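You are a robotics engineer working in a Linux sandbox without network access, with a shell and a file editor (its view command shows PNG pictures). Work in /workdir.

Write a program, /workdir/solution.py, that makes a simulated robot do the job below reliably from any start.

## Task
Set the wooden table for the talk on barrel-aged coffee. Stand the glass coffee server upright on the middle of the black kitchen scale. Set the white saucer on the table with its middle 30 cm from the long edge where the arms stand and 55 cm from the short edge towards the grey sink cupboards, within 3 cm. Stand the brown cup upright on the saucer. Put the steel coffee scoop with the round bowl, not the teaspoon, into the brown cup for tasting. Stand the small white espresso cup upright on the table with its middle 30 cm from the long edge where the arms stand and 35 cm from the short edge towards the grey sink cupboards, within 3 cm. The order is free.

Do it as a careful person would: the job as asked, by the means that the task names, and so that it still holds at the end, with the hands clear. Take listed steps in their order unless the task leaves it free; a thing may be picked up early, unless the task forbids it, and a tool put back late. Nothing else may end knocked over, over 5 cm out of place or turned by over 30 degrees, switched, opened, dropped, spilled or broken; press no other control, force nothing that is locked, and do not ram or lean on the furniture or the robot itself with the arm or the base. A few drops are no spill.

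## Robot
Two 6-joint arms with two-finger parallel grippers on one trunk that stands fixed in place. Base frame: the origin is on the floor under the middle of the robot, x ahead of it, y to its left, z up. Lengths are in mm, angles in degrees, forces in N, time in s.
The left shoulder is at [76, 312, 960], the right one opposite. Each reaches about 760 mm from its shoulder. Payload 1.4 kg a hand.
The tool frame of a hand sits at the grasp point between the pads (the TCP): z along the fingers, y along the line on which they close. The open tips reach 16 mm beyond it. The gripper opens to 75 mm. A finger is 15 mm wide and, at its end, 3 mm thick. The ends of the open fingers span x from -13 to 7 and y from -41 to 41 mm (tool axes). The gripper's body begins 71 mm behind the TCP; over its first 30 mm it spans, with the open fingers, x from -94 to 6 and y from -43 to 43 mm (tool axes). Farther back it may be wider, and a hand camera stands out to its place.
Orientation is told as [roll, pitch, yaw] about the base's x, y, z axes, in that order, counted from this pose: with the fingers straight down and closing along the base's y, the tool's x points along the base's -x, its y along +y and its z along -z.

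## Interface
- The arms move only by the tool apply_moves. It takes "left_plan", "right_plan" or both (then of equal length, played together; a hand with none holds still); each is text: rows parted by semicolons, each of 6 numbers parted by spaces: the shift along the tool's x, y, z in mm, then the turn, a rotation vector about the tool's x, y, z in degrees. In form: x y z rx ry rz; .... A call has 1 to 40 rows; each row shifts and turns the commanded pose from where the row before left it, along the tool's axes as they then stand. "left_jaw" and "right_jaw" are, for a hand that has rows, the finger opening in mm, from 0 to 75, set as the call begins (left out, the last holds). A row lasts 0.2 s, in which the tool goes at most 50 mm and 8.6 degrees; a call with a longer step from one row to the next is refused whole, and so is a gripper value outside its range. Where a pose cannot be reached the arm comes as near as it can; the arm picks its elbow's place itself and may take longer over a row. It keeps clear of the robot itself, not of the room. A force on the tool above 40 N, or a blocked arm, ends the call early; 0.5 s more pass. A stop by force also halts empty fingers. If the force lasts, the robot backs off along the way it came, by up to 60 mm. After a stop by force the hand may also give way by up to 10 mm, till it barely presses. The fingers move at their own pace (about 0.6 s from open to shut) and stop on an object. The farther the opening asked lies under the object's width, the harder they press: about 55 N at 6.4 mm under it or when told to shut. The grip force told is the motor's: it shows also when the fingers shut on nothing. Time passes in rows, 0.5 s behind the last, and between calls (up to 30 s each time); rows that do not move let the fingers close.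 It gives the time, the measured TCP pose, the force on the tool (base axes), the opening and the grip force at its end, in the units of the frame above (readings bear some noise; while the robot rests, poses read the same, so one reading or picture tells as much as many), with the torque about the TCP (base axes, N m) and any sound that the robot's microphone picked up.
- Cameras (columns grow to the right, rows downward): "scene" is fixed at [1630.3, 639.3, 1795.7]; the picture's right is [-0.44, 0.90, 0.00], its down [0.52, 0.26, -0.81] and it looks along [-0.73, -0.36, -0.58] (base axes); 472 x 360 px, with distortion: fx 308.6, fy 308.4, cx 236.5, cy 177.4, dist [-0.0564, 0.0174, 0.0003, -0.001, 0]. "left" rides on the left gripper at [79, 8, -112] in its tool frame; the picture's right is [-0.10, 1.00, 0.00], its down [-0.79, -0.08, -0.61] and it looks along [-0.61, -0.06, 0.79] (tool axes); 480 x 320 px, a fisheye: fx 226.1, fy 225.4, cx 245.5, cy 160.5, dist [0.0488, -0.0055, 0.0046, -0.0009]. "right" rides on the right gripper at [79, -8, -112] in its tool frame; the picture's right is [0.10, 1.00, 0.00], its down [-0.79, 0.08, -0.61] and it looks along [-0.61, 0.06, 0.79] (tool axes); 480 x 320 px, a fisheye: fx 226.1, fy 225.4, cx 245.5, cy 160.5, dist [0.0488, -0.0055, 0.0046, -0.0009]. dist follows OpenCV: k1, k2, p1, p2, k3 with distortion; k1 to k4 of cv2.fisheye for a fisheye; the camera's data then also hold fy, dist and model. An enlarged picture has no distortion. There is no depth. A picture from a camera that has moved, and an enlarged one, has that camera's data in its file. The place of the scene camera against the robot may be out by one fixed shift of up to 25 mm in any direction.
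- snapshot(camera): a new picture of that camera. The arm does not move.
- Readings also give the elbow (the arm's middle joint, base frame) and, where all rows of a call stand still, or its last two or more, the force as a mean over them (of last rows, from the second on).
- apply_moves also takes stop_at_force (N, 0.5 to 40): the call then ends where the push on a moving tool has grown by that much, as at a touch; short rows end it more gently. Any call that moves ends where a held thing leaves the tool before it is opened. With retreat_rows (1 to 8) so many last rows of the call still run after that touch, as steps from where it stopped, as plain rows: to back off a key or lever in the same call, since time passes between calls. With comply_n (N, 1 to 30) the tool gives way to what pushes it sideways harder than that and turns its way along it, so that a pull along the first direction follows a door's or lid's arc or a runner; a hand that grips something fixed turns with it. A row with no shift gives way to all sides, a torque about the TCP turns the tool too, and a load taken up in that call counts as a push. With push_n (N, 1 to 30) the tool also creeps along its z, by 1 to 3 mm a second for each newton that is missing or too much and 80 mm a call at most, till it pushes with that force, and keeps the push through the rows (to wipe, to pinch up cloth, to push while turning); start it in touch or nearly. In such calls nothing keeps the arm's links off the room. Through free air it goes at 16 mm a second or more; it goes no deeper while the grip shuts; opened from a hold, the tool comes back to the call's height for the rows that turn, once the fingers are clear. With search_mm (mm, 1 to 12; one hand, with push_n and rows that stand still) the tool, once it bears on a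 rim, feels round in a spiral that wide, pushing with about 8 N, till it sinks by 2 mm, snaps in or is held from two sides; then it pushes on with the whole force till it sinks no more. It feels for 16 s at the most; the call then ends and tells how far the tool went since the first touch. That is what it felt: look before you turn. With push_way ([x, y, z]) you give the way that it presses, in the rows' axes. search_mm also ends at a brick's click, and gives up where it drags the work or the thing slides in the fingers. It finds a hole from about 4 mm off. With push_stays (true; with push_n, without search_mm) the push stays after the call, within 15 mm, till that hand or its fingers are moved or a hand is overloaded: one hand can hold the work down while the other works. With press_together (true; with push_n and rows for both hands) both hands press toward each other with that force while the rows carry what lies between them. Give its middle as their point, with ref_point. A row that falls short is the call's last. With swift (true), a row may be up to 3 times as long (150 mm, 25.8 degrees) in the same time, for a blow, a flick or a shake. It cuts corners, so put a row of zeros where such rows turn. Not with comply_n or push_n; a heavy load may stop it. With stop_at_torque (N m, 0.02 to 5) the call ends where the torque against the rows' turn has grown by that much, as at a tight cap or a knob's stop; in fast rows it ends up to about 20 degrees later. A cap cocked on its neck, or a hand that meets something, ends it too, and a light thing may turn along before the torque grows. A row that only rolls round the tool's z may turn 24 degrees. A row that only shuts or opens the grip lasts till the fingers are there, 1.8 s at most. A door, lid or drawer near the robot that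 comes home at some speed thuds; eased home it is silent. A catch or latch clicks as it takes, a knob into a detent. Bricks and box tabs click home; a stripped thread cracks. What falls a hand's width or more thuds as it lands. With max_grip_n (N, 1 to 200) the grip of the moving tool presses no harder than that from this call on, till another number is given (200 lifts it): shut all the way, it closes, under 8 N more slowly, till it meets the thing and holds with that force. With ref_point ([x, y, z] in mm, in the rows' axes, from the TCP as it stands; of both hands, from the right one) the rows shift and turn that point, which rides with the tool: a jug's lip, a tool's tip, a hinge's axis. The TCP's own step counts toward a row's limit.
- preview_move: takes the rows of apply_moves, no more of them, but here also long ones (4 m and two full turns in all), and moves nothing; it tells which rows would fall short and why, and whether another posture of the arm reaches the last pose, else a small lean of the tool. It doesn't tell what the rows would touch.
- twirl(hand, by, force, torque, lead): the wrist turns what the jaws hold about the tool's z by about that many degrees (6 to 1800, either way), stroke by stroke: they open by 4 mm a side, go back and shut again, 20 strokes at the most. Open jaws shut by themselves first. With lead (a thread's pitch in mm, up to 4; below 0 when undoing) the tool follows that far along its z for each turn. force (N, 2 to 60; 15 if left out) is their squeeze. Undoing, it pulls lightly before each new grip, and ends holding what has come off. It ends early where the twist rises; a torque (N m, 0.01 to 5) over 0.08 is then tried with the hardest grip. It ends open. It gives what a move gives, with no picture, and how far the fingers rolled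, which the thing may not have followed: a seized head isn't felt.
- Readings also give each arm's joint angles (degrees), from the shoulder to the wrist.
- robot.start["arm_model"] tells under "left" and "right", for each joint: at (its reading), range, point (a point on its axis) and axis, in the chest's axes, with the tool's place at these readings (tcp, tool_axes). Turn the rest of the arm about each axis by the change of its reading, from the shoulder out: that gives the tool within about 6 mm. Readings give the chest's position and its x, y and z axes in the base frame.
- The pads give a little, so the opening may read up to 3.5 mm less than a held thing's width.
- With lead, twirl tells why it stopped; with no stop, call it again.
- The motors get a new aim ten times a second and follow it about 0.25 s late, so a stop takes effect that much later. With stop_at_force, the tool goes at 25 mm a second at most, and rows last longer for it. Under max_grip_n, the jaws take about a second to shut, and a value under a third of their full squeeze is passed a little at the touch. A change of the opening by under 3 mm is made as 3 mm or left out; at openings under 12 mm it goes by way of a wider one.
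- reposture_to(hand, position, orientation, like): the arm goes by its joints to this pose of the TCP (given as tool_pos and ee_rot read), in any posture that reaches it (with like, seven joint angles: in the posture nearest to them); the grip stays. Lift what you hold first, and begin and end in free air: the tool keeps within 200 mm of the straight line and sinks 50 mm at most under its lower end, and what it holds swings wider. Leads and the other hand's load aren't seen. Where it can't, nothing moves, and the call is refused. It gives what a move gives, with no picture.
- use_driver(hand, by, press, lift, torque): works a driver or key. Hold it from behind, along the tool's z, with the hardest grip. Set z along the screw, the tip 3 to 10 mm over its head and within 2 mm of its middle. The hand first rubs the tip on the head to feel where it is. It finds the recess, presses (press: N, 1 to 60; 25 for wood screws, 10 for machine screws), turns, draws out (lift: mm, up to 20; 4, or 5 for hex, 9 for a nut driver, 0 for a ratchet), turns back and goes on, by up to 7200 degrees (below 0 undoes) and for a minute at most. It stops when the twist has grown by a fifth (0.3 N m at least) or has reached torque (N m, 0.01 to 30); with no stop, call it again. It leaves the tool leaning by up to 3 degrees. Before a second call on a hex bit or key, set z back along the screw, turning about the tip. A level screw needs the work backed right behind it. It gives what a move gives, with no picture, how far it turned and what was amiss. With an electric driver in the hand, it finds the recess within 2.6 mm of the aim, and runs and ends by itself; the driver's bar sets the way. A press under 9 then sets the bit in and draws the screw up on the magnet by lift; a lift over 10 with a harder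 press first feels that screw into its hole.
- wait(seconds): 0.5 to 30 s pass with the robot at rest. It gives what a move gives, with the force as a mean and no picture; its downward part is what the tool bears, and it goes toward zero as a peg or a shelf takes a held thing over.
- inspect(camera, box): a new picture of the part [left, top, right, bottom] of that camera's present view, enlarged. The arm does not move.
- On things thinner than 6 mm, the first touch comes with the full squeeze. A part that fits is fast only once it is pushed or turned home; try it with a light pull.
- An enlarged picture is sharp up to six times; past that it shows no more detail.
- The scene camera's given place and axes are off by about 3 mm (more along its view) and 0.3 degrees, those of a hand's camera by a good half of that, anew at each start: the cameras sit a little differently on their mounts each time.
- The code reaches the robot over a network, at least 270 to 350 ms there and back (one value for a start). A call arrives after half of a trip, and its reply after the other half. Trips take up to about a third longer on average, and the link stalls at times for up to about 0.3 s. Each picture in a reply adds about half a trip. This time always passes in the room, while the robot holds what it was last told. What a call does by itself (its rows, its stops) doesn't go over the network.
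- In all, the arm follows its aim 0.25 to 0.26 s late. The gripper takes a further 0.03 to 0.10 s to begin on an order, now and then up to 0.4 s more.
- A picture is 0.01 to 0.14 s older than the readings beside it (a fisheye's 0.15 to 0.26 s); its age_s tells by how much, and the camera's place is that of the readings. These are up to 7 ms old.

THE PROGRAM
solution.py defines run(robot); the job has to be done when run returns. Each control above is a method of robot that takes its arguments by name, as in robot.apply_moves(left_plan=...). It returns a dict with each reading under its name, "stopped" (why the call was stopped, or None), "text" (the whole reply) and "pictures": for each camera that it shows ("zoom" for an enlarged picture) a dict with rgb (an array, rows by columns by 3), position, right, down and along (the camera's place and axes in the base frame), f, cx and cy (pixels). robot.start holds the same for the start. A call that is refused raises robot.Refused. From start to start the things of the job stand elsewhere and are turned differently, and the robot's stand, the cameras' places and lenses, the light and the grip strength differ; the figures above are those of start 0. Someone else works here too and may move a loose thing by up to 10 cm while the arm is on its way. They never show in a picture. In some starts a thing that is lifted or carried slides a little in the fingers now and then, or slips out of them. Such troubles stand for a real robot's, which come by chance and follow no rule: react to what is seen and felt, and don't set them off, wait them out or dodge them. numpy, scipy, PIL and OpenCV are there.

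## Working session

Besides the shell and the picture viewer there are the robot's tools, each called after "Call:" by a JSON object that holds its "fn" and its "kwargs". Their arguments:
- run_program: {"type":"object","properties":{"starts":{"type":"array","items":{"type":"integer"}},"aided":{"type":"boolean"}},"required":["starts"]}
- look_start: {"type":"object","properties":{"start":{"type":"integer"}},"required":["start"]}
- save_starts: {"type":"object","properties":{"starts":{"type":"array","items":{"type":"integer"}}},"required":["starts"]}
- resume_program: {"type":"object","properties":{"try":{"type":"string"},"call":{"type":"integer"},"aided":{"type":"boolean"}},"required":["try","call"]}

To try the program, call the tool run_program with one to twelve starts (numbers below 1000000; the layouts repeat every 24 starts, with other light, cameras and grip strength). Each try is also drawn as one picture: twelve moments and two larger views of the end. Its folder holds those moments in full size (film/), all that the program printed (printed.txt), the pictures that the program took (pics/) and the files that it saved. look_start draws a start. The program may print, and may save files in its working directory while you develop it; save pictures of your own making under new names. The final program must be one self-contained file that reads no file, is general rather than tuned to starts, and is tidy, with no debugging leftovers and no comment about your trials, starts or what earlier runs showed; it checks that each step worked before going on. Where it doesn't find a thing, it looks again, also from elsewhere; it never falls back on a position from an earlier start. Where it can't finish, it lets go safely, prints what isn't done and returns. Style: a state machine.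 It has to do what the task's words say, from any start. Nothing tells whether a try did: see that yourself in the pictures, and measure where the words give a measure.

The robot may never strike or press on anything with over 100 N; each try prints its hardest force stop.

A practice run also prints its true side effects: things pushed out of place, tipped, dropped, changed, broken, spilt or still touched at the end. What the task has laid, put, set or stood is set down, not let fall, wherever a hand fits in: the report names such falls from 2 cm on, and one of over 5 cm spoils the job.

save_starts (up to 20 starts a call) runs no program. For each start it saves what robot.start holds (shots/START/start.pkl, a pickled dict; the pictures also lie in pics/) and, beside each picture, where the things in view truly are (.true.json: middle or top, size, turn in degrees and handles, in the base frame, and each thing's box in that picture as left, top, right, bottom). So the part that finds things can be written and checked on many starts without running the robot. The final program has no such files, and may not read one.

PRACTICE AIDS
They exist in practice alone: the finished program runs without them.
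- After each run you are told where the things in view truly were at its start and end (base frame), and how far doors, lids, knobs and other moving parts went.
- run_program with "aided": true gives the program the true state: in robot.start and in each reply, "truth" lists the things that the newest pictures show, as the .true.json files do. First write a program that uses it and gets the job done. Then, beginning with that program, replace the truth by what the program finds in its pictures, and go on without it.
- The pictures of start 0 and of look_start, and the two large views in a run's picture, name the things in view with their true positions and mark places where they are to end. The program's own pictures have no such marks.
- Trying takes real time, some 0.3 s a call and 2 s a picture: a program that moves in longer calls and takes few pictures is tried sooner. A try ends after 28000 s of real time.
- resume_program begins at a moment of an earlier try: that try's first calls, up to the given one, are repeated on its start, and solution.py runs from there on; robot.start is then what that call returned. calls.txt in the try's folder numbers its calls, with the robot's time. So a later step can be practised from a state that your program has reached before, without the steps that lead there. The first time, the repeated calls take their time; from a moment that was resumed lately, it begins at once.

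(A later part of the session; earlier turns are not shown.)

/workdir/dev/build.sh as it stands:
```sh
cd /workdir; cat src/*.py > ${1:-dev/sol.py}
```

```bash
cd /workdir; cat src/40_rig.py src/50_plan.py
```

```text
# ---------------------------------------------------------------- the robot's controls

class Interrupted(Exception):
    """A move was stopped, or a check on the way failed."""


class Rig:
    """Moves the arms and takes pictures whose poses are known in the table frame."""

    def __init__(self, robot):
        self.robot = robot
        self.arms = [Arm(robot, hand) for hand in HANDS]
        self.overview = None
        self.table = None

    def move(self, paths, step=44.0, jaw=None, bias=None, load=None):
        """Take arms through lists of joint angles together; a new bias or load is blended in on the way."""
        rows, options = {}, {}
        for arm, path in paths.items():
            waypoints = np.vstack([arm.aim, path])
            if np.isnan(waypoints).any():
                raise Interrupted("a pose on the way is out of reach")
            biases = np.linspace(arm.bias, arm.bias if bias is None else bias, len(waypoints))
            loads = np.linspace(arm.load, arm.load if load is None else load, len(waypoints))
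            rows[arm] = pace(arm.side, waypoints + biases + arm.sag(waypoints, loads), step)
            arm.aim, arm.bias, arm.load = waypoints[-1], biases[-1], loads[-1]
        for first in range(0, max(len(joints) for joints in rows.values()), 40):
            count = min(40, max(len(joints) for joints in rows.values()) - first)
            poses = {}
            for arm, joints in rows.items():
                part = joints[np.minimum(first + np.arange(count), len(joints) - 1)]
                options[f"{arm.hand}_plan"], poses[arm] = arm.rows(part)
                if jaw is not None:
                    options[f"{arm.hand}_jaw"] = float(jaw)
            reply = self.robot.apply_moves(**options)
            for arm in self.arms:
                arm.take_readings(reply)
            for arm in rows:
                if reply["stopped"]:
                    arm.adopt_stop(poses[arm], reply["stopped"])
                else:
                    arm.command = poses[arm][-1]
            if reply["stopped"]:
                raise Interrupted(reply["stopped"])

    def settle(self, arm, rounds=3):
        """Add to the command until the soft arm stands where it was sent."""
        for _ in range(rounds):
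            miss = difference(arm.pose(), arm.pose(arm.aim))
            if norm(miss[:3]) < 1.5 and norm(miss[3:]) < 1.0:
                return
            self.move({arm: [arm.aim]}, step=15.0, bias=arm.bias + 0.8 * (arm.aim - arm.joints))

    def glide(self, arm, pose, step, **options):
        """Take the tool along a straight line from where it was last sent to this pose."""
        start = arm.pose(arm.aim)
        line = nudge(start, np.linspace(0.2, 1.0, 5)[:, None] * difference(start, pose))
        self.move({arm: arm.solve_near(line)}, step, **options)

    def jaws(self, arm, opening):
        """Open or shut the fingers and give them time to get there."""
        self.move({arm: [arm.aim]}, jaw=opening)
        self.move({arm: [arm.aim]})

    def find_table(self):
        """Fit the scene camera to the table and map the grain."""
        shot = self.robot.snapshot(camera="scene")["pictures"]["scene"]
        self.overview = Picture(shot, camera_pose(shot))
        self.table = Table(self.overview)
        pictures = self.scan()
        self.table.fit_edges([self.overview] + pictures)
        self.table.start_map()
        for picture in pictures:
            self.table.add_to_map(picture)

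    def enlarge(self, low, high):
        """An enlarged scene picture of the box between two pixels."""
        height, width = self.overview.visible.shape
        size = np.minimum(np.ceil(high - low), [width, height])
        low = np.clip(np.floor(low), 0, [width, height] - size)
        reply = self.robot.inspect(camera="scene", box=[int(value) for value in (*low, *(low + size))])
        return Picture(reply["pictures"]["zoom"], self.table.camera)

    def close_up(self, place):
        """An enlarged scene picture of what stands at this place."""
        pixels = self.overview.project(np.stack(grid([-110.0, 110.0], [-110.0, 110.0], [0.0, 130.0]), -1) + [*place, 0.0])
        return self.enlarge(pixels.min(0), pixels.max(0))

    def scan(self, depth=800.0):
        """Enlarged scene pictures that cover the table up to this far from the arms' edge."""
        x, y = grid(np.arange(-30.0, depth, 30.0), np.arange(-30.0, TABLE_SIZE[1] + 31.0, 30.0))
        pixels = self.overview.project(np.stack([x + self.table.corner[0], y + self.table.corner[1], 0 * x], -1))
        height, width = self.overview.visible.shape
        pixels = pixels[((pixels > 0) & (pixels < [width, height])).all(1)]
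        size = np.array([width, height]) * np.clip(self.overview.shot["f"] / 1100.0, 0.2, 0.34)
        pictures = []
        while len(pixels) > 6:
            top = pixels[:, 1].min()
            low = np.array([pixels[pixels[:, 1] < top + size[1] - 12, 0].min(), top]) - 4
            pictures.append(self.enlarge(low, low + size))
            pixels = pixels[~((pixels > low) & (pixels < low + size - 8)).all(1)]
        return pictures

    def look(self, arm):
        """A picture of the hand camera, with the hand itself left out."""
        return self.hand_picture(arm, self.robot.snapshot(camera=arm.hand)["pictures"][arm.hand])

    @staticmethod
    def hand_picture(arm, shot):
        tool = arm.pose(arm.joints_of(shot))
        picture = Picture(shot, tool @ arm.mount)
        for corners in gripper_parts(arm.gap):
            picture.hide(apply(tool, corners))
        return picture

    def calibrate(self, arm, picture):
        """Correct what is known of the arm's true pose by the grain in a picture of its camera."""
        fit = self.table.locate(picture)
        if fit is not None:
            arm.learn(arm.joints_of(picture.shot), *fit)


# ---------------------------------------------------------------- room to move

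def hand_balls(gap):
    """Balls (x, y, z, radius) in the tool frame that fill the fingers, and those that fill the rest."""
    fingers = [(x, side * (gap / 2 + radius), z, radius)
               for z, radius, xs in ((14.0, 2.0, (-6.0, 5.0)), (-5.0, 4.5, (-25.0, 2.0)),
                                     (-28.0, 8.0, (-48.0, -24.0, -1.0)), (-56.0, 12.0, (-78.0, -42.0, -6.0)))
               for x in xs for side in (-1, 1)]
    rail = [(x, y, -86.0, 18.0) for x in (-78.0, -44.0, -10.0) for y in (-28.0, 28.0)]
    rest = [(-44.0, 0.0, -120.0, 36.0), (-44.0, 0.0, -166.0, 44.0),
            (10.0, 0.0, -120.0, 14.0), (45.0, 0.0, -120.0, 14.0), (84.0, 0.0, -118.0, 27.0)]
    return np.array(fingers), np.array(rail + rest)


UPPER_ARM_BALLS = np.array([(0.0, 0.0, z, 44.0) for z in np.linspace(0.0, UPPER_ARM, 6)])
FOREARM_BALLS = np.array([(x, 0.0, FOREARM_RISE, 40.0) for x in np.linspace(45.0, FOREARM, 5)])


def carry_balls(pose, balls):
    moved = apply(pose, balls[:, :3])
    return np.concatenate([moved, np.broadcast_to(balls[:, 3:], moved.shape[:-1] + (1,))], -1)


def thing_balls(thing):
    points = [ring(radius, height, AROUND[::2]) for radius, height in thing.discs]
    points += [thing.handle[0][::3]] if thing.handle else []
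    return np.pad(np.vstack(points), ((0, 0), (0, 1)), constant_values=2.0)


def block_distance(thing, points):
    """Distance of points, given in the thing's frame, from its blocks; below zero inside."""
    x, y, z = np.moveaxis(points.astype(np.float32), -1, 0)
    least = np.inf
    for middle, length, width, radius, top in thing.blocks:
        side = np.hypot((abs(x - middle) - length).clip(0.0), (abs(y) - width).clip(0.0)) - radius
        least = np.minimum(least, np.hypot(side.clip(0.0), (z - top).clip(0.0)) + np.maximum(side, z - top).clip(None, 0.0))
    return least


def clearance(balls, things):
    """For each set of balls, the least room between it and the things."""
    least = np.full(balls.shape[:-2], 200.0)
    for thing in things:
        distance = block_distance(thing, apply(np.linalg.inv(thing.pose), balls[..., :3]))
        least = np.minimum(least, (distance - balls[..., 3]).min(-1))
    return least


def arm_balls(arm, joints, gap):
    """The fingers' balls, and those of the rest of the hand and of the arm, at these joint readings."""
    shoulder, elbow, _, _, tool = arm.frames(joints)
    fingers, rest = (carry_balls(tool, balls) for balls in hand_balls(gap))
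    return fingers, np.concatenate([rest, carry_balls(elbow, FOREARM_BALLS), carry_balls(shoulder, UPPER_ARM_BALLS)], -2)


def arm_clearance(arm, joints, gap, things, touched=()):
    """Room between the arm and the things, the table and itself; the fingers may touch some things."""
    fingers, rest = arm_balls(arm, joints, gap)
    camera, upper_arm = rest[..., 10:11, :], rest[..., -len(UPPER_ARM_BALLS):, :]
    own = (norm(upper_arm[..., :3] - camera[..., :3]) - upper_arm[..., 3] - camera[..., 3]).min(-1)
    table = np.where((rest[..., :11, 2] - rest[..., :11, 3]).min(-1) < 0.0, 0.0, 200.0)
    return np.min([own, table, clearance(rest, things),
                   clearance(fingers, [thing for thing in things if thing not in touched])], 0)


def slack(joints):
    """Degrees that are left to the nearest joint limit or to a nearly stretched elbow; -1 out of reach."""
    left = np.minimum(joints - JOINT_LOW, JOINT_HIGH - joints).min(-1)
    return np.nan_to_num(np.minimum(left, 0.6 * (joints[..., 2] - STRETCHED - 14.0)), nan=-1.0)


def shortfall(value, least, ample):
    """A cost that is 0 at an ample value, 1 at the least one and infinite below."""
    return np.where(value < least, np.inf, ((ample - value).clip(0.0) / (ample - least)) ** 2)


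def raised(joints, degrees):
    return joints - np.multiply.outer(degrees, [0.0, 1.0, 0.0, 0.0, 0.0, 0.0])


def hovering(joints):
    """The posture from which the hand comes down to this one."""
    return raised(joints, 7.0)


def route(arm, start, end, gap, things):
    """Waypoints for an empty hand from one posture to another, and the room that they leave."""
    ways = [np.array([start, (2 * start + end) / 3, (start + 2 * end) / 3, end])]
    for first, last in itertools.product((0.0, 12.0, 24.0, 36.0), repeat=2):
        ways.append(np.array([start, raised(start, first), raised(end, last), end]))
    ways = np.array(ways)
    share = np.linspace(0.1, 0.9, 7)[:, None, None, None]
    samples = ways[:, :-1] * (1 - share) + ways[:, 1:] * share
    lowest = arm_balls(arm, samples, gap)[0][..., 2].min(-1)
    room = np.minimum(arm_clearance(arm, samples, gap, things), lowest)
    length = abs(np.diff(ways, axis=1)).max(-1).sum(-1)
    best = np.argmin((((60.0 - room).clip(0.0) / 30.0) ** 4).mean((0, 2)) + length / 200.0)
    return ways[best, 1:], room[:, best].min()


# ---------------------------------------------------------------- planning one thing's way

@dataclass
class Transfer:
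    """One pick and place: who holds the thing how, where it goes, and by which poses."""
    thing: Thing
    arm: Arm
    grip: int
    goal: np.ndarray
    support: Thing
    way: np.ndarray
    cost: float

    @property
    def hold(self):
        return self.thing.grips.holds[self.grip]

    @property
    def entry(self):
        return self.thing.grips.entries[self.grip]

    @property
    def slides(self):
        return self.grip < self.thing.grips.sliding


def hold_costs(arm, thing, poses, others, support=None):
    """Costs, by pose of the thing and by grip, of coming to it and holding it there."""
    grips = thing.grips
    tools = poses[:, None] @ grips.holds
    held = arm.solve(tools)
    costs = shortfall(slack(held), 1.0, 14.0)
    costs[poses[:, 2, 3] > 3.0, :grips.sliding] = np.inf
    reached = np.nonzero(np.isfinite(costs))
    entered = arm.solve_near(poses[reached[0]] @ grips.entries[reached[1]])
    joints = np.nan_to_num(np.stack([held[reached], entered, hovering(entered)]))
    room = arm_clearance(arm, joints, grips.opening, others, [support]).min(0, initial=200.0)
    costs[reached] += shortfall(room, 8.0, 40.0) + shortfall(slack(entered), 0.0, 3.0)
    return costs


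def ways_between(arm, thing, grip, start, goal):
    """Possible ways of a thing: up, across at some height and with some bow, and down; and their costs."""
    hold, lifts = thing.grips.holds[grip], float(grip >= thing.grips.sliding)
    ends, middle, bow = grid([0.0, 35.0, 70.0], [0.0, 30.0, 65.0, 110.0], [0.0, -70.0, 70.0, -140.0, 140.0, -220.0, 220.0])
    share = np.linspace(0.0, 1.0, 17)
    first, last = (shift(z=lifts * (thing.lift if pose[2, 3] > 3.0 else 25.0)) @ pose for pose in (start, goal))
    change = difference(first, last)
    if thing.upright:
        line = nudge(first, share[:, None] * change)
    else:
        joints = np.nan_to_num(arm.solve_near(np.array([first, last]) @ hold))
        line = arm.pose(joints[0] + share[:, None] * (joints[1] - joints[0])) @ np.linalg.inv(hold)
    level = np.interp(share, [0.0, 0.6, 1.0], [first[2, 3], max(first[2, 3], last[2, 3]), last[2, 3]])
    arch = np.sin(np.pi * share)
    rise = level - line[:, 2, 3] + ends[:, None] + middle[:, None] * np.minimum(1.0, 1.6 * arch)
    aside = bow[:, None] * arch / (norm(change[:2]) + 20.0)
    return shift(-aside * change[1], aside * change[0], lifts * rise) @ line, (ends + middle) / 110.0 + abs(bow) / 400.0


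def best_way(arm, thing, grip, start, goal, others, table):
    """The cheapest way on which this arm can carry the thing, and its cost."""
    ways, costs = ways_between(arm, thing, grip, start, goal)
    joints = arm.solve_near(ways @ thing.grips.holds[grip])
    costs = costs + 0.5 * shortfall(slack(joints).min(1), 0.0, 10.0)
    usable = np.isfinite(costs) & (abs(np.diff(joints, axis=1)).max((1, 2)) < 30.0)
    usable &= table.margin(ways[..., :3, 3]).min(1) > 0.0
    if not usable.any():
        return None, np.inf
    ways, joints, costs = ways[usable], joints[usable], costs[usable]
    room = np.minimum(arm_clearance(arm, joints, 10.0, others), clearance(carry_balls(ways, thing_balls(thing)), others))
    costs = costs + shortfall(room.min(1), 8.0, 30.0)
    return ways[np.argmin(costs)], costs.min()


def best_transfer(arms, table, thing, goals, goal_costs, others, support=None):
    """The best single pick and place of the thing to one of the goal poses, or None."""
    options = []
    for arm in arms:
        pick = hold_costs(arm, thing, thing.pose[None], others, thing.rests_on)[0] + thing.grips.costs
        if np.isfinite(pick).any():
            swing = abs(difference(thing.pose, goals)[:, 5]) if thing.upright else 0.0
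            costs = hold_costs(arm, thing, goals, others, support) + pick + (goal_costs + swing / 400.0)[:, None]
            order = np.argsort(costs, axis=None)[:60]
            options += [(costs.flat[k], arm, *np.unravel_index(k, costs.shape)) for k in order if np.isfinite(costs.flat[k])]
    best = None
    for count, (cost, arm, goal, grip) in enumerate(sorted(options, key=lambda option: option[0])):
        if best is not None and (cost > best.cost or count > 25):
            break
        way, more = best_way(arm, thing, grip, thing.pose, goals[goal], others, table)
        if cost + more < (np.inf if best is None else best.cost):
            best = Transfer(thing, arm, grip, goals[goal], support, way, cost + more)
    return best


def free_spots(table, thing, others, kept_free=()):
    """Poses on the bare table where the thing can wait, clear of the others and of the given balls."""
    yaws = np.arange(0.0, 360.0, 30.0) if thing.handle else [0.0]
    x, y, yaw = grid(np.arange(60.0, 360.0, 50.0), np.arange(100.0, TABLE_SIZE[1] - 99.0, 50.0), yaws)
    spots = shift(x + table.corner[0], y + table.corner[1]) @ turn("z", yaw)
    balls = carry_balls(spots, thing_balls(thing))
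    room = np.minimum(clearance(balls, others), table.margin(balls).min(-1) + 10.0)
    if len(kept_free):
        inside = block_distance(thing, apply(np.linalg.inv(spots), kept_free[:, :3])) - kept_free[:, 3]
        room = np.minimum(room, inside.min(-1))
    costs = shortfall(room, 25.0, 60.0) + norm(spots[:, :2, 3] - thing.place) / 500.0
    keep = np.argsort(costs)[:min(np.isfinite(costs).sum(), 60000 // len(thing.grips.holds))]
    return spots[keep], costs[keep]


def best_relay(arms, table, thing, goals, goal_costs, others, support):
    """The best move to a spot from which new grips, or the other arm, lead on to the goal; or None."""
    spots, costs = free_spots(table, thing, others)
    holds = np.hstack([hold_costs(arm, thing, spots, others) + thing.grips.costs / 2 for arm in arms])
    finish = np.hstack([hold_costs(arm, thing, goals, others, support) + thing.grips.costs / 2 for arm in arms])
    onward = (holds + (finish + goal_costs[:, None]).min(0)).min(1, initial=np.inf)
    onward = np.minimum(onward, (holds + (holds + (costs + onward)[:, None]).min(0, initial=np.inf)).min(1) + 3.0)
    useful = np.isfinite(onward)
    return best_transfer(arms, table, thing, spots[useful], (costs + 1.5 * onward)[useful], others)


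def swept_balls(transfer):
    """Balls that fill the room which a transfer takes up."""
    arm, thing = transfer.arm, transfer.thing
    ends = np.array([thing.pose, transfer.goal])
    poses = np.concatenate([ends, transfer.way[::2]])
    joints = arm.solve_near(np.concatenate([poses @ transfer.hold, ends @ transfer.entry]))
    balls = np.concatenate([part.reshape(-1, 4) for part in (*arm_balls(arm, joints, thing.grips.opening),
                                                             carry_balls(poses, thing_balls(thing)))])
    return balls[balls[:, 2] - balls[:, 3] < 150.0]
```

```bash
cd /workdir; cat src/60_job.py; cat dev/x7.py dev/mk.sh dev/show.py dev/util.py
```

```text
# ---------------------------------------------------------------- the job

SAUCER_SPOT = (300.0, 550.0)
ESPRESSO_SPOT = (300.0, 350.0)
REACH_DEPTH = 640.0
CLEARLY_SEEN, BARELY_SEEN = 0.6, 0.42
HELD_GAP = (1.0, 17.0)
MOST_TRANSFERS = 30

PARKED = np.array([75.0, -30.0, 30.0, 50.0, 0.0, 0.0])
ALOFT = np.array([0.0, -8.0, -4.0, 78.0, 0.0, 0.0])
LOOKOUTS = np.array([(-10.0, -8.0, -4.0, 78.0, 0.0, 0.0), (-25.0, 10.0, -22.0, 84.0, 35.0, 90.0),
                     (-40.0, 25.0, -40.0, 84.0, 20.0, 40.0), (-5.0, 20.0, -35.0, 84.0, -30.0, -100.0)])


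def mirrored(arm, joints):
    """A posture that is given for the left arm, for this arm."""
    return joints * [arm.side, 1.0, 1.0, 1.0, arm.side, arm.side]


def aloft(joints):
    """The high posture that is swung the same way as these joints."""
    return np.r_[joints[0], ALOFT[1:]]


def standing_at(point):
    """Upright poses at a point, turned every way, and their costs."""
    goals = shift(*point) @ turn("z", np.arange(0.0, 360.0, 7.5))
    return goals, np.zeros(len(goals))


def leaning_in(cup):
    """Poses of the scoop with its bowl low in the cup and its handle over the rim, and their costs."""
    around, roll = grid(AROUND, [-75.0, -50.0, -25.0, 0.0, 25.0, 50.0, 75.0])
    pitch = 32.0 - 14.0 * np.cos(np.radians(roll))
    bowl = shift(*cup.pose[:3, 3]) @ turn("z", around) @ shift(-10.0, 0.0, 33.0)
    return bowl @ turn("y", -pitch) @ turn("x", roll) @ turn("y", -9.4) @ shift(z=-12.0), (roll / 75.0) ** 2


def clutter_in(cup, picture):
    """How much fine detail shows in the cup's mouth; little while it is empty."""
    mouth = np.vstack([ring(radius, 58.0, np.arange(0.0, 360.0, 4.0)) for radius in np.arange(4.0, 39.0, 2.0)])
    millimetre = picture.shot["f"] / norm(cup.pose[:3, 3] - picture.pose[:3, 3])
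    light = picture.channels["light"]
    detail = abs(blur(light, 0.8 * millimetre) - blur(light, 2.5 * millimetre))
    return np.quantile(picture.sample(detail, picture.project(apply(cup.pose, mouth)[None])), 0.85)


class State(Enum):
    """Each state is run by the method of Job that has its value for a name."""
    UNFOLD = "unfold"
    LOOK_AROUND = "look_around"
    SURVEY = "survey"
    CHOOSE = "choose"
    APPROACH = "approach"
    GRASP = "grasp"
    LIFT = "lift"
    CARRY = "carry"
    SET_DOWN = "set_down"
    LET_GO = "let_go"
    WITHDRAW = "withdraw"
    RECOVER = "recover"
    REPORT = "report"
    DONE = "done"


class Job:
    """The state machine; each state's method returns the next state."""

    def __init__(self, robot):
        self.rig = Rig(robot)
        self.things = make_things()
        self.scale, self.saucer, self.cup, self.server, self.espresso, self.scoop = self.things
        self.tries = dict.fromkeys(self.things, 0)
        self.transfer = None
        self.hold = None
        self.hand_views = []
        self.looked_around = 0
        self.false_alarms = 0
        self.troubles = 0

    def run(self):
        state = State.UNFOLD
        while state is not State.DONE:
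            try:
                state = getattr(self, state.value)()
            except (Interrupted, self.rig.robot.Refused) as trouble:
                print(f"{state.value}: {trouble}")
                self.troubles += 1
                state = State.RECOVER if self.troubles < 20 else State.REPORT

    # ------------------------------------------------ what is where

    def known(self, *without):
        return [thing for thing in self.things if thing.pose is not None and thing not in without]

    def places_for(self, thing, reach):
        """Points where the thing could stand within reach of its last place: on the table or on a seat."""
        x, y = grid(np.arange(15.0, REACH_DEPTH, 6.0), np.arange(15.0, TABLE_SIZE[1] - 10.0, 6.0))
        places = np.stack([x, y, 0 * x], -1) + [*self.rig.table.corner, 0.0]
        if np.isfinite(reach):
            places = places[norm(places[:, :2] - thing.place) < reach]
        for other in self.known(*self.things[self.things.index(thing):]):
            free = block_distance(other, apply(np.linalg.inv(other.pose), places)) > 10.0
            if other.seat:
                seated = norm(places - other.seat_point)[:] < np.hypot(other.seat[1], other.seat[2])
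                places[seated, 2] = other.seat_point[2]
                free |= seated
            places = places[free]
        return places

    def find(self, thing, pictures, reaches):
        """The thing's pose and likeness: where it last was, or else ever farther away."""
        pose, score = None, 0.0
        if thing.pose is not None:
            turns = 5.0 if thing.handle or thing.faces else 0.0
            pose, score = polish(thing, thing.pose, pictures, (5.0, 5.0, 0.0, 0.0, 0.0, turns))
        for reach in reaches if thing.pose is not None else (np.inf,):
            if score < CLEARLY_SEEN + 0.15:
                found = search(thing, pictures, self.places_for(thing, reach))
                pose, score = found if found[1] > score + 0.05 else (pose, score)
        return pose, score

    def note_support(self, thing):
        seats = [other for other in self.known(thing) if other.seat
                 and norm(thing.pose[:3, 3] - other.seat_point) < other.seat[1] + 10.0]
        thing.rests_on = seats[-1] if seats and thing.pose[2, 3] > 3.0 else None

    def notice_moves(self, pictures, *without):
        """Take note of the things that plainly stand elsewhere now, and return them."""
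        moved = []
        for thing in self.known(*without):
            if thing.rests_on is not self.cup:
                pose, score = self.find(thing, pictures, (130.0,))
                if score > CLEARLY_SEEN and norm(pose[:2, 3] - thing.place) > 14.0:
                    print(f"the {thing.name} has been moved")
                    thing.pose = pose
                    self.note_support(thing)
                    moved.append(thing)
        return moved

    def target(self, thing):
        """What the thing belongs on, and the point where it belongs."""
        if thing in (self.saucer, self.espresso):
            return None, np.r_[self.rig.table.point(*(SAUCER_SPOT if thing is self.saucer else ESPRESSO_SPOT)), 0.0]
        support = {self.server: self.scale, self.cup: self.saucer, self.scoop: self.cup}[thing]
        return support, None if support.pose is None or support is self.cup else support.seat_point

    def in_place(self, thing):
        """Whether the thing is where it belongs; after several tries, or under a load, a little less exactly."""
        support, point = self.target(thing)
        if thing.pose is None or thing.rests_on is not support:
            return False
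        if thing is self.scoop:
            return True
        settled = self.tries[thing] > 3 or any(other.rests_on is thing for other in self.things)
        return norm(thing.place - point[:2]) < (12.0 if support else 15.0) * (1.6 if settled else 1.0)

    def open_tasks(self):
        return [thing for thing in self.things[1:] if not self.in_place(thing)]

    def ready_for(self, thing):
        support, _ = self.target(thing)
        while support not in (None, self.scale) and self.in_place(support):
            support, _ = self.target(support)
        return thing.pose is not None and (support is None or support is self.scale and support.pose is not None)

    # ------------------------------------------------ planning

    def goals_for(self, thing, others):
        """The thing's goal poses that are clear of the others, their costs, and what it rests on there."""
        support, point = self.target(thing)
        goals, costs = leaning_in(support) if thing is self.scoop else standing_at(point)
        beside = [other for other in others if support is None or other not in (support, support.rests_on)]
        costs = costs + shortfall(clearance(carry_balls(goals, thing_balls(thing)), beside), 10.0, 40.0)
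        return goals[np.isfinite(costs)], costs[np.isfinite(costs)], support

    def plan(self, planner, thing, *without):
        others = self.known(thing, *without)
        goals, costs, support = self.goals_for(thing, others)
        return planner(self.rig.arms, self.rig.table, thing, goals, costs, others, support) if len(goals) else None

    def plan_clearing(self, thing, blocker):
        """Move the blocker aside, if that opens a way for the thing."""
        then = self.plan(best_transfer, thing, blocker) or self.plan(best_relay, thing, blocker)
        if then is None:
            return None
        others = self.known(blocker)
        spots = free_spots(self.rig.table, blocker, others, swept_balls(then))
        first = best_transfer(self.rig.arms, self.rig.table, blocker, *spots, others)
        return first and replace(first, cost=first.cost + then.cost)

    def next_transfer(self, things):
        """The best move for one of these things: straight to its goal, by way of a stop, or clearing its way."""
        blockers = [thing for thing in self.open_tasks() if thing.pose is not None]
        stages = ((self.plan(best_transfer, thing) for thing in things),
                  (self.plan(best_relay, thing) for thing in things),
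                  (self.plan_clearing(thing, other) for thing in things for other in blockers if other is not thing))
        for stage in stages:
            transfers = [transfer for transfer in stage if transfer]
            if transfers:
                return min(transfers, key=lambda transfer: transfer.cost)
        return None

    def reroute(self):
        """Plan anew for the thing in the hand: on to its goal, or else down to a free spot."""
        old, thing = self.transfer, self.transfer.thing
        others, pose = self.known(thing), old.arm.pose() @ np.linalg.inv(old.hold)
        only = replace(thing.grips, costs=np.where(np.arange(len(thing.grips.costs)) == old.grip, 0.0, np.inf))
        below = replace(thing, grips=only, pose=shift(z=-min(pose[2, 3], 25.0)) @ pose)
        choices = [(*free_spots(self.rig.table, below, others), None)]
        if old.support and self.ready_for(thing):
            choices.insert(0, self.goals_for(thing, others))
        for goals, costs, support in choices:
            new = best_transfer([old.arm], self.rig.table, below, goals, costs, others, support)
            if new:
                self.transfer = replace(new, thing=thing)
                return
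        raise Interrupted(f"no free way is left for the {thing.name}")

    # ------------------------------------------------ moving

    def travel(self, arm, posture, opening):
        """Take an empty hand to a posture, by way of a high one."""
        high = aloft(posture if abs(posture[0]) < abs(arm.aim[0]) else arm.aim)
        legs = [route(arm, start, end, opening, self.known())[0] for start, end in ((arm.aim, high), (high, posture))]
        self.rig.move({arm: np.vstack(legs)}, jaw=opening, bias=np.zeros(6), load=NO_LOAD)

    def check_hold(self):
        if not HELD_GAP[0] < self.transfer.arm.gap < HELD_GAP[1]:
            raise Interrupted(f"the {self.transfer.thing.name} is not in the fingers")

    def glance(self):
        """Pictures of the table from the scene camera and from the working hand."""
        return self.rig.scan(REACH_DEPTH) + [self.rig.look(self.transfer.arm)]

    # ------------------------------------------------ the states

    def unfold(self):
        """Raise both hands, park them beside the table, and measure the table."""
        paths = {}
        for arm in self.rig.arms:
            pose = arm.pose()
            rise = arm.solve(shift(z=np.linspace(0.0, max(0.0, 125.0 - pose[2, 3]), 4)[1:]) @ pose)
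            paths[arm] = np.vstack([rise, raised(rise[-1], 20.0), mirrored(arm, PARKED)])
        self.rig.move(paths)
        self.rig.find_table()
        return State.LOOK_AROUND

    def look_around(self):
        """Look down on the table with each hand, which also finds the arms' true poses."""
        self.hand_views = []
        for arm in self.rig.arms:
            views = []
            for lookout in LOOKOUTS + [12.0 * np.sin(2.0 * self.looked_around), 0.0, 0.0, 0.0, 0.0, 0.0]:
                self.rig.move({arm: [mirrored(arm, lookout)]}, jaw=75.0)
                views.append(self.rig.look(arm))
                self.rig.calibrate(arm, views[-1])
            self.hand_views += [self.rig.hand_picture(arm, view.shot) for view in views if arm.sightings]
            self.rig.move({arm: [aloft(mirrored(arm, ALOFT + 20.0)), mirrored(arm, PARKED)]})
        self.looked_around += 1
        return State.SURVEY

    def survey(self):
        """With the hands parked, find where everything stands now."""
        pictures = self.rig.scan(REACH_DEPTH) + self.hand_views
        for thing in self.things:
            if thing is self.scoop and self.cup.pose is not None and thing.rests_on is self.cup:
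                if clutter_in(self.cup, self.rig.close_up(self.cup.place)) > 0.035:
                    continue
                thing.pose = None
            pose, score = self.find(thing, pictures, (130.0, np.inf))
            thing.pose, thing.rests_on = pose if score > BARELY_SEEN else None, None
            if thing.pose is not None:
                self.note_support(thing)
        fresh, self.hand_views = bool(self.hand_views), []
        if len(self.known()) < len(self.things) and not fresh and self.looked_around < 8:
            return State.LOOK_AROUND
        return State.CHOOSE

    def choose(self):
        """Pick the next move; the scoop comes last, so that its cup is not disturbed afterwards."""
        if not self.open_tasks() or sum(self.tries.values()) >= MOST_TRANSFERS:
            return State.REPORT
        ready = [thing for thing in self.open_tasks() if self.ready_for(thing)]
        self.transfer = (self.next_transfer([thing for thing in ready if thing is not self.scoop])
                         or self.next_transfer([thing for thing in ready if thing is self.scoop]))
        if self.transfer is None:
            self.tries[self.scale] += 1
            return State.LOOK_AROUND if self.tries[self.scale] < 3 else State.REPORT
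        self.tries[self.transfer.thing] += 1
        return State.APPROACH

    def approach(self):
        """Bring the open hand before the thing, making sure at each stop that it is still there."""
        transfer, thing, arm = self.transfer, self.transfer.thing, self.transfer.arm
        self.travel(arm, hovering(arm.solve_near(thing.pose @ transfer.entry)), thing.grips.opening)
        if self.notice_moves(self.glance()):
            return State.WITHDRAW
        self.rig.move({arm: [arm.solve_near(thing.pose @ transfer.entry)]}, step=25.0)
        self.rig.settle(arm, 2)
        pose, score = polish(thing, thing.pose, [self.rig.look(arm)], (4.0, 4.0, 2.0, 0.0, 0.0, 3.0 * bool(thing.handle)))
        if score < BARELY_SEEN:
            print(f"the {thing.name} is not before the hand")
            thing.grips.costs[transfer.grip] += 1.0
            return State.WITHDRAW
        self.seen = pose
        return State.GRASP

    def grasp(self):
        transfer, arm = self.transfer, self.transfer.arm
        if transfer.thing is self.server:
            self.rig.glide(arm, self.seen @ transfer.entry, 12.0)
            self.rig.settle(arm, 1)
        self.rig.glide(arm, self.seen @ transfer.hold, 12.0)
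        self.rig.settle(arm, 2)
        self.rig.jaws(arm, 0.0)
        self.hold = transfer.hold
        self.check_hold()
        return State.LIFT

    def lift(self):
        transfer, thing, arm = self.transfer, self.transfer.thing, self.transfer.arm
        if not transfer.slides:
            centre = np.linalg.inv(self.hold) @ [0.0, 0.0, 0.4 * thing.discs[-1][1], 1.0]
            self.rig.move({arm: [arm.aim]}, load=thing.weight * centre)
            self.rig.glide(arm, transfer.way[0] @ self.hold, 10.0)
            self.rig.settle(arm, 2)
        self.check_hold()
        if self.notice_moves(self.glance(), thing):
            self.reroute()
        return State.CARRY

    def carry(self):
        transfer, thing, arm = self.transfer, self.transfer.thing, self.transfer.arm
        self.rig.move({arm: arm.solve_near(transfer.way @ self.hold)}, step=20.0)
        self.rig.settle(arm)
        self.check_hold()
        if self.notice_moves(self.glance(), thing):
            self.reroute()
            return State.CARRY
        return State.SET_DOWN

    def set_down(self):
        transfer, arm = self.transfer, self.transfer.arm
        self.rig.glide(arm, shift(z=-1.0) @ transfer.goal @ self.hold, 8.0)
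        self.rig.settle(arm, 1)
        self.rig.move({arm: [arm.aim]}, step=8.0, load=NO_LOAD)
        transfer.thing.pose, transfer.thing.rests_on = transfer.goal, transfer.support
        return State.LET_GO

    def let_go(self):
        """Open the fingers and back out the way they came in."""
        transfer, arm = self.transfer, self.transfer.arm
        self.hold = None
        self.rig.jaws(arm, transfer.thing.grips.opening)
        self.rig.glide(arm, arm.pose(arm.aim) @ np.linalg.inv(transfer.hold) @ transfer.entry, 15.0)
        self.rig.move({arm: [hovering(arm.aim)]}, step=25.0, bias=np.zeros(6), load=NO_LOAD)
        return State.WITHDRAW

    def withdraw(self):
        for arm in self.rig.arms:
            if abs(arm.aim - mirrored(arm, PARKED)).max() > 1.0:
                self.travel(arm, mirrored(arm, PARKED), max(arm.gap, 26.0))
        self.transfer = None
        return State.SURVEY

    def recover(self):
        """After a stop or a failed check: put down what is still held, and get the hand clear."""
        if self.rig.table is None:
            return State.UNFOLD
        if self.transfer is None:
            return State.WITHDRAW
        transfer, thing, arm = self.transfer, self.transfer.thing, self.transfer.arm
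        thing.grips.costs[transfer.grip] += 0.5
        if self.hold is not None and HELD_GAP[0] < arm.gap < HELD_GAP[1]:
            self.reroute()
            return State.CARRY
        return State.LET_GO

    def report(self):
        for thing in self.open_tasks():
            print(f"not done: the {thing.name} " + ("was not found" if thing.pose is None else "is not in its place"))
        return State.DONE


def run(robot):
    Job(robot).run()


import pickle, time
LOG=[]
KEY={'saucer':('saucer',0,0),'brown cup':('coffee cup',-13,180),'espresso cup':('espresso cup',-10,180),'server':('coffee server',-11.2,180),'scoop':('coffee scoop',-53.5,0),'scale':('kitchen scale pan',-18,90)}
class Spy:
    def __init__(s,r): s.r=r;s.start=r.start;s.Refused=r.Refused;s.n=0;s.truth={};s.note(r.start);s.state=''
    def note(s,rep):
        for t in rep.get('truth') or []: s.truth[t['name']]=t
    def __getattr__(s,name):
        def call(**k):
            rep=getattr(s.r,name)(**k);s.n+=1;s.note(rep);j=s.job;T=j.transfer
            e=dict(kind='pic' if name in('snapshot','inspect') else 'move',n=s.n,state=s.state,thing=T and T.thing.name,truth=dict(s.truth),clock=rep.get('clock'),
                arms={a.hand:dict(joints=a.joints,aim=a.aim,bias=a.bias,error=a.error,gap=a.gap,mount=a.mount,tool=a.pose()) for a in j.rig.arms},hand=T and T.arm.hand,hold=j.hold,plan=T and dict(hold=T.hold,goal=T.goal,grip=T.grip),
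                poses={t.name:t.pose for t in j.things},table=j.rig.table and (j.rig.table.corner,j.rig.table.camera))
            if e['kind']=='pic':
                cam=list(rep['pictures'])[0];e['cam']=cam;e['shot']={k:v for k,v in rep['pictures'][cam].items() if k!='rgb'};e['tag']=s.state+' '+(e['thing'] or '')
            else: e['text']=rep['text'];e['stopped']=rep['stopped']
            LOG.append(e);return rep
        return call
def run(robot):
    np.set_printoptions(precision=1,suppress=True,linewidth=200)
    spy=Spy(robot);job=spy.job=Job(spy);out=[]
    def wrapped(name):
        f=getattr(job,name)
        def g():
            spy.state=name;r=f();T=job.transfer
            if name=='choose' and T: out.append('%s%s/%s%d'%(T.thing.name[:3],'' if T.thing is job.scoop and T.support or norm(T.goal[:3,3]-job.target(T.thing)[1] if T.thing is not job.scoop else [9])<1 else '*',T.arm.hand[0],T.grip))
            if name=='look_around': out.append('LOOK%s'%[len(a.sightings) for a in job.rig.arms])
            if name=='recover': out.append('REC')
            return r
        return g
    for st in State:
        if st is not State.DONE: setattr(job,st.value,wrapped(st.value))
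    t0=time.process_time()
    try: job.run()
    finally:
        pickle.dump(LOG,open('log.pkl','wb'));print(' '.join(out),'cpu %.0f'%(time.process_time()-t0))
cd /workdir; bash dev/build.sh; cat src/*.py dev/x7.py > solution.py; python3 -c "import solution"
from util import *
def load(run):
    L=pickle.load(open(f'/workdir/runs/{run}/log.pkl','rb'))
    fs=[(f,json.load(open(f[:-4]+'.json'))) for f in sorted(glob.glob(f'/workdir/runs/{run}/pics/*.png')) if '/000_' not in f]
    for e in L:
        if e['kind']=='pic':
            for k,(f,j) in enumerate(fs):
                if e['cam'] in f.split('/')[-1] and int(f.split('/')[-1].split('_')[0])>=e['n']-1 and np.allclose(j['position'],e['shot']['position'],atol=.2) and np.allclose(j['along'],e['shot']['along'],atol=2e-3) and abs(j.get('cx',0)-e['shot']['cx'])<.6:
                    e['file']=f;fs=fs[k+1:];break
    return L
def rgb(e): return cv2.imread(e['file'])[:,:,::-1].copy()
def shot_of(f):
    j=json.load(open(f[:-4]+'.json'));j['rgb']=cv2.imread(f)[:,:,::-1].copy();return j
def rebuild(run):
    """Rig with table and map from a run's folder, and its log."""
    L=load(run);fs=sorted(glob.glob(f'/workdir/runs/{run}/pics/*.png'));s=int(run.split('start')[1])
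    fs=[f for f in fs if '/000_' not in f];over=shot_of(fs[0]);tiles=[]
    for f in fs[1:]:
        if 'zoom' not in f:break
        tiles.append(shot_of(f))
    st=[e for e in L if e['kind']=='start'];st=st[0]['start'] if st else pickle.load(open(f'/workdir/shots/{s}/start.pkl','rb'))
    rig=Rig(Fake(dict(start=st,over=over,tiles=tiles,hands=[])));rig.scan=lambda *a:[Picture(t,rig.table.camera) for t in tiles]
    rig.tiles=rig.find_table()
    for e in L:
        if e['kind']=='pic': e['shot']=dict(e['shot'],rgb=rgb(e))
    return rig,L
if __name__=='__main__':
    L=load(sys.argv[1]);ims=[]
    for e in L:
        if e['kind']=='pic' and any(k in e['tag']+' '+e['cam'] for k in sys.argv[3:]):
            im=(255*(rgb(e)/255.)**.75).astype(np.uint8);cv2.putText(im,f"{e['n']} {e['tag']} {e.get('located','')}",(3,14),0,.5,(0,255,0),1);ims.append(im)
    sheet(ims,int(sys.argv[2]))
import sys;sys.path.insert(0,'/workdir/dev')
from sol import *
import pickle,json,glob,time
np.set_printoptions(precision=1,suppress=True,linewidth=170)
def truth(s):
    th={}
    for c in ['scene','left','right']:
        for t in json.load(open(f'/workdir/shots/{s%24}/pics/000_{c}.true.json'))['things']: th.setdefault(t['name'],t)
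    o={}
    def P(n,off,dy):
        t=th[n];c=t.get('centre',t.get('top'));return shift(c[0],c[1])@turn('z',t['yaw']+dy)@shift(off)
    o['saucer']=P('saucer',0,0);o['brown cup']=P('coffee cup',-13,180);o['espresso cup']=P('espresso cup',-10,180)
    o['server']=P('coffee server',-11.2,180);o['scoop']=P('coffee scoop',-53.5,0);o['scale']=P('kitchen scale pan',-18,90)
    return o,np.array(th['tasting table']['top'][:2])-[500,600]
class Fake:
    def __init__(s,d): s.d=d;s.start=d['start'];s.tiles=list(d['tiles']);s.hands=list(d['hands'])
    def snapshot(s,camera): return {'pictures':{camera:s.d['over'] if camera=='scene' else s.hands.pop(0)[1]}}
def replay(f):
    d=pickle.load(open(f,'rb'));rig=Rig(Fake(d))
    def scan(): return [Picture(t,rig.table.camera) for t in d['tiles']]
    rig.scan=scan;tiles=rig.find_table();hands=[rig.look(rig.arms[k%2]) for k in range(4)]
    return rig,tiles,hands
def draw(p,things,gamma=.8):
    im=(255*(p.shot['rgb']/255.)**gamma).astype(np.uint8).copy()
    for t,T in things:
        pts=[ring(r,z,AROUND) for r,z in t.discs[-1:]]+([t.handle[0]] if t.handle else [])+([oblong(110,85,18,0)] if t.faces else [])
        for u,v in p.project(apply(T,np.vstack(pts))):
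            if abs(u)<2000 and abs(v)<2000: cv2.circle(im,(int(round(u)),int(round(v))),1,(0,255,0),-1)
    c,_=cv2.findContours((p.visible<.5).astype(np.uint8),cv2.RETR_LIST,cv2.CHAIN_APPROX_NONE);cv2.drawContours(im,c,-1,(255,0,255),1)
    return im
def sheet(ims,n,f='/workdir/dev/m.png',k=1.):
    h=max(i.shape[0] for i in ims);w=max(i.shape[1] for i in ims);M=np.zeros(((len(ims)+n-1)//n*h,n*w,3),np.uint8)
    for j,i in enumerate(ims): M[j//n*h:j//n*h+i.shape[0],j%n*w:j%n*w+i.shape[1]]=i
    cv2.imwrite(f,cv2.resize(M,None,fx=k,fy=k,interpolation=cv2.INTER_AREA)[:,:,::-1])
```

```bash
cd /workdir; ls runs/011_start24 runs/011_start25 runs | head -80; cat runs/011_start24/printed.txt; echo ------; cat runs/011_start25/printed.txt; du -sh runs; df -h . | tail -1
```

```text
runs:
003_start14
003_start7
004_start14
005_start14
006_start14
007_start0
007_start1
007_start10
007_start13
007_start15
007_start17
007_start2
007_start7
008_start12
008_start15
009_start15
009_start18
009_start20
009_start22
010_start19
010_start20
010_start22
010_start6
011_start24
011_start25

runs/011_start24:
calls.txt
film
film.png
log.pkl
pics
printed.txt
solution.py

runs/011_start25:
calls.txt
film
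film.png
log.pkl
pics
printed.txt
solution.py
approach: stopped in row 4 (left hand): the force on the tool passed its limit at 40 N (the readings are from after the stop); the commanded pose is now the measured one
the brown cup is not before the hand
the server has been moved
the server has been moved
the server has been moved
the server has been moved
the server has been moved
the server has been moved
the server has been moved
the server has been moved
the server has been moved
the server has been moved
the server has been moved
the server has been moved
the server has been moved
the server has been moved
the server has been moved
the server has been moved
the server has been moved
the server has been moved
the server has been moved
the server has been moved
the server has been moved
the server has been moved
the server has been moved
the server has been moved
the server has been moved
not done: the server is not in its place
not done: the scoop is not in its place
LOOK[4, 4] esp/l135 REC esp/l159 ser/l20 sau/l94 bro/l15 bro/l3 ser/l9 ser/l9 ser/l9 ser/l9 ser/l9 ser/l9 ser/l9 ser/l9 ser/l9 ser/l9 ser/l9 ser/l9 ser/l9 ser/l9 ser/l9 ser/l9 ser/l9 ser/l9 ser/l9 ser/l9 ser/l9 ser/l9 ser/l9 ser/l9 cpu 347
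------
the scoop is not before the hand
the brown cup is not before the hand
the espresso cup has been moved
the scoop has been moved
the espresso cup has been moved
LOOK[4, 4] esp/r45 ser/l8 sau/l93 bro/r106 sco/l1 sco/l2 bro*/r125 bro*/r149 LOOK[6, 8] sau/r13 LOOK[8, 11] bro/r136 LOOK[10, 14] sco/r11 cpu 389
807M	runs
/dev/vda        252G  2.2G   79G   3% /
```

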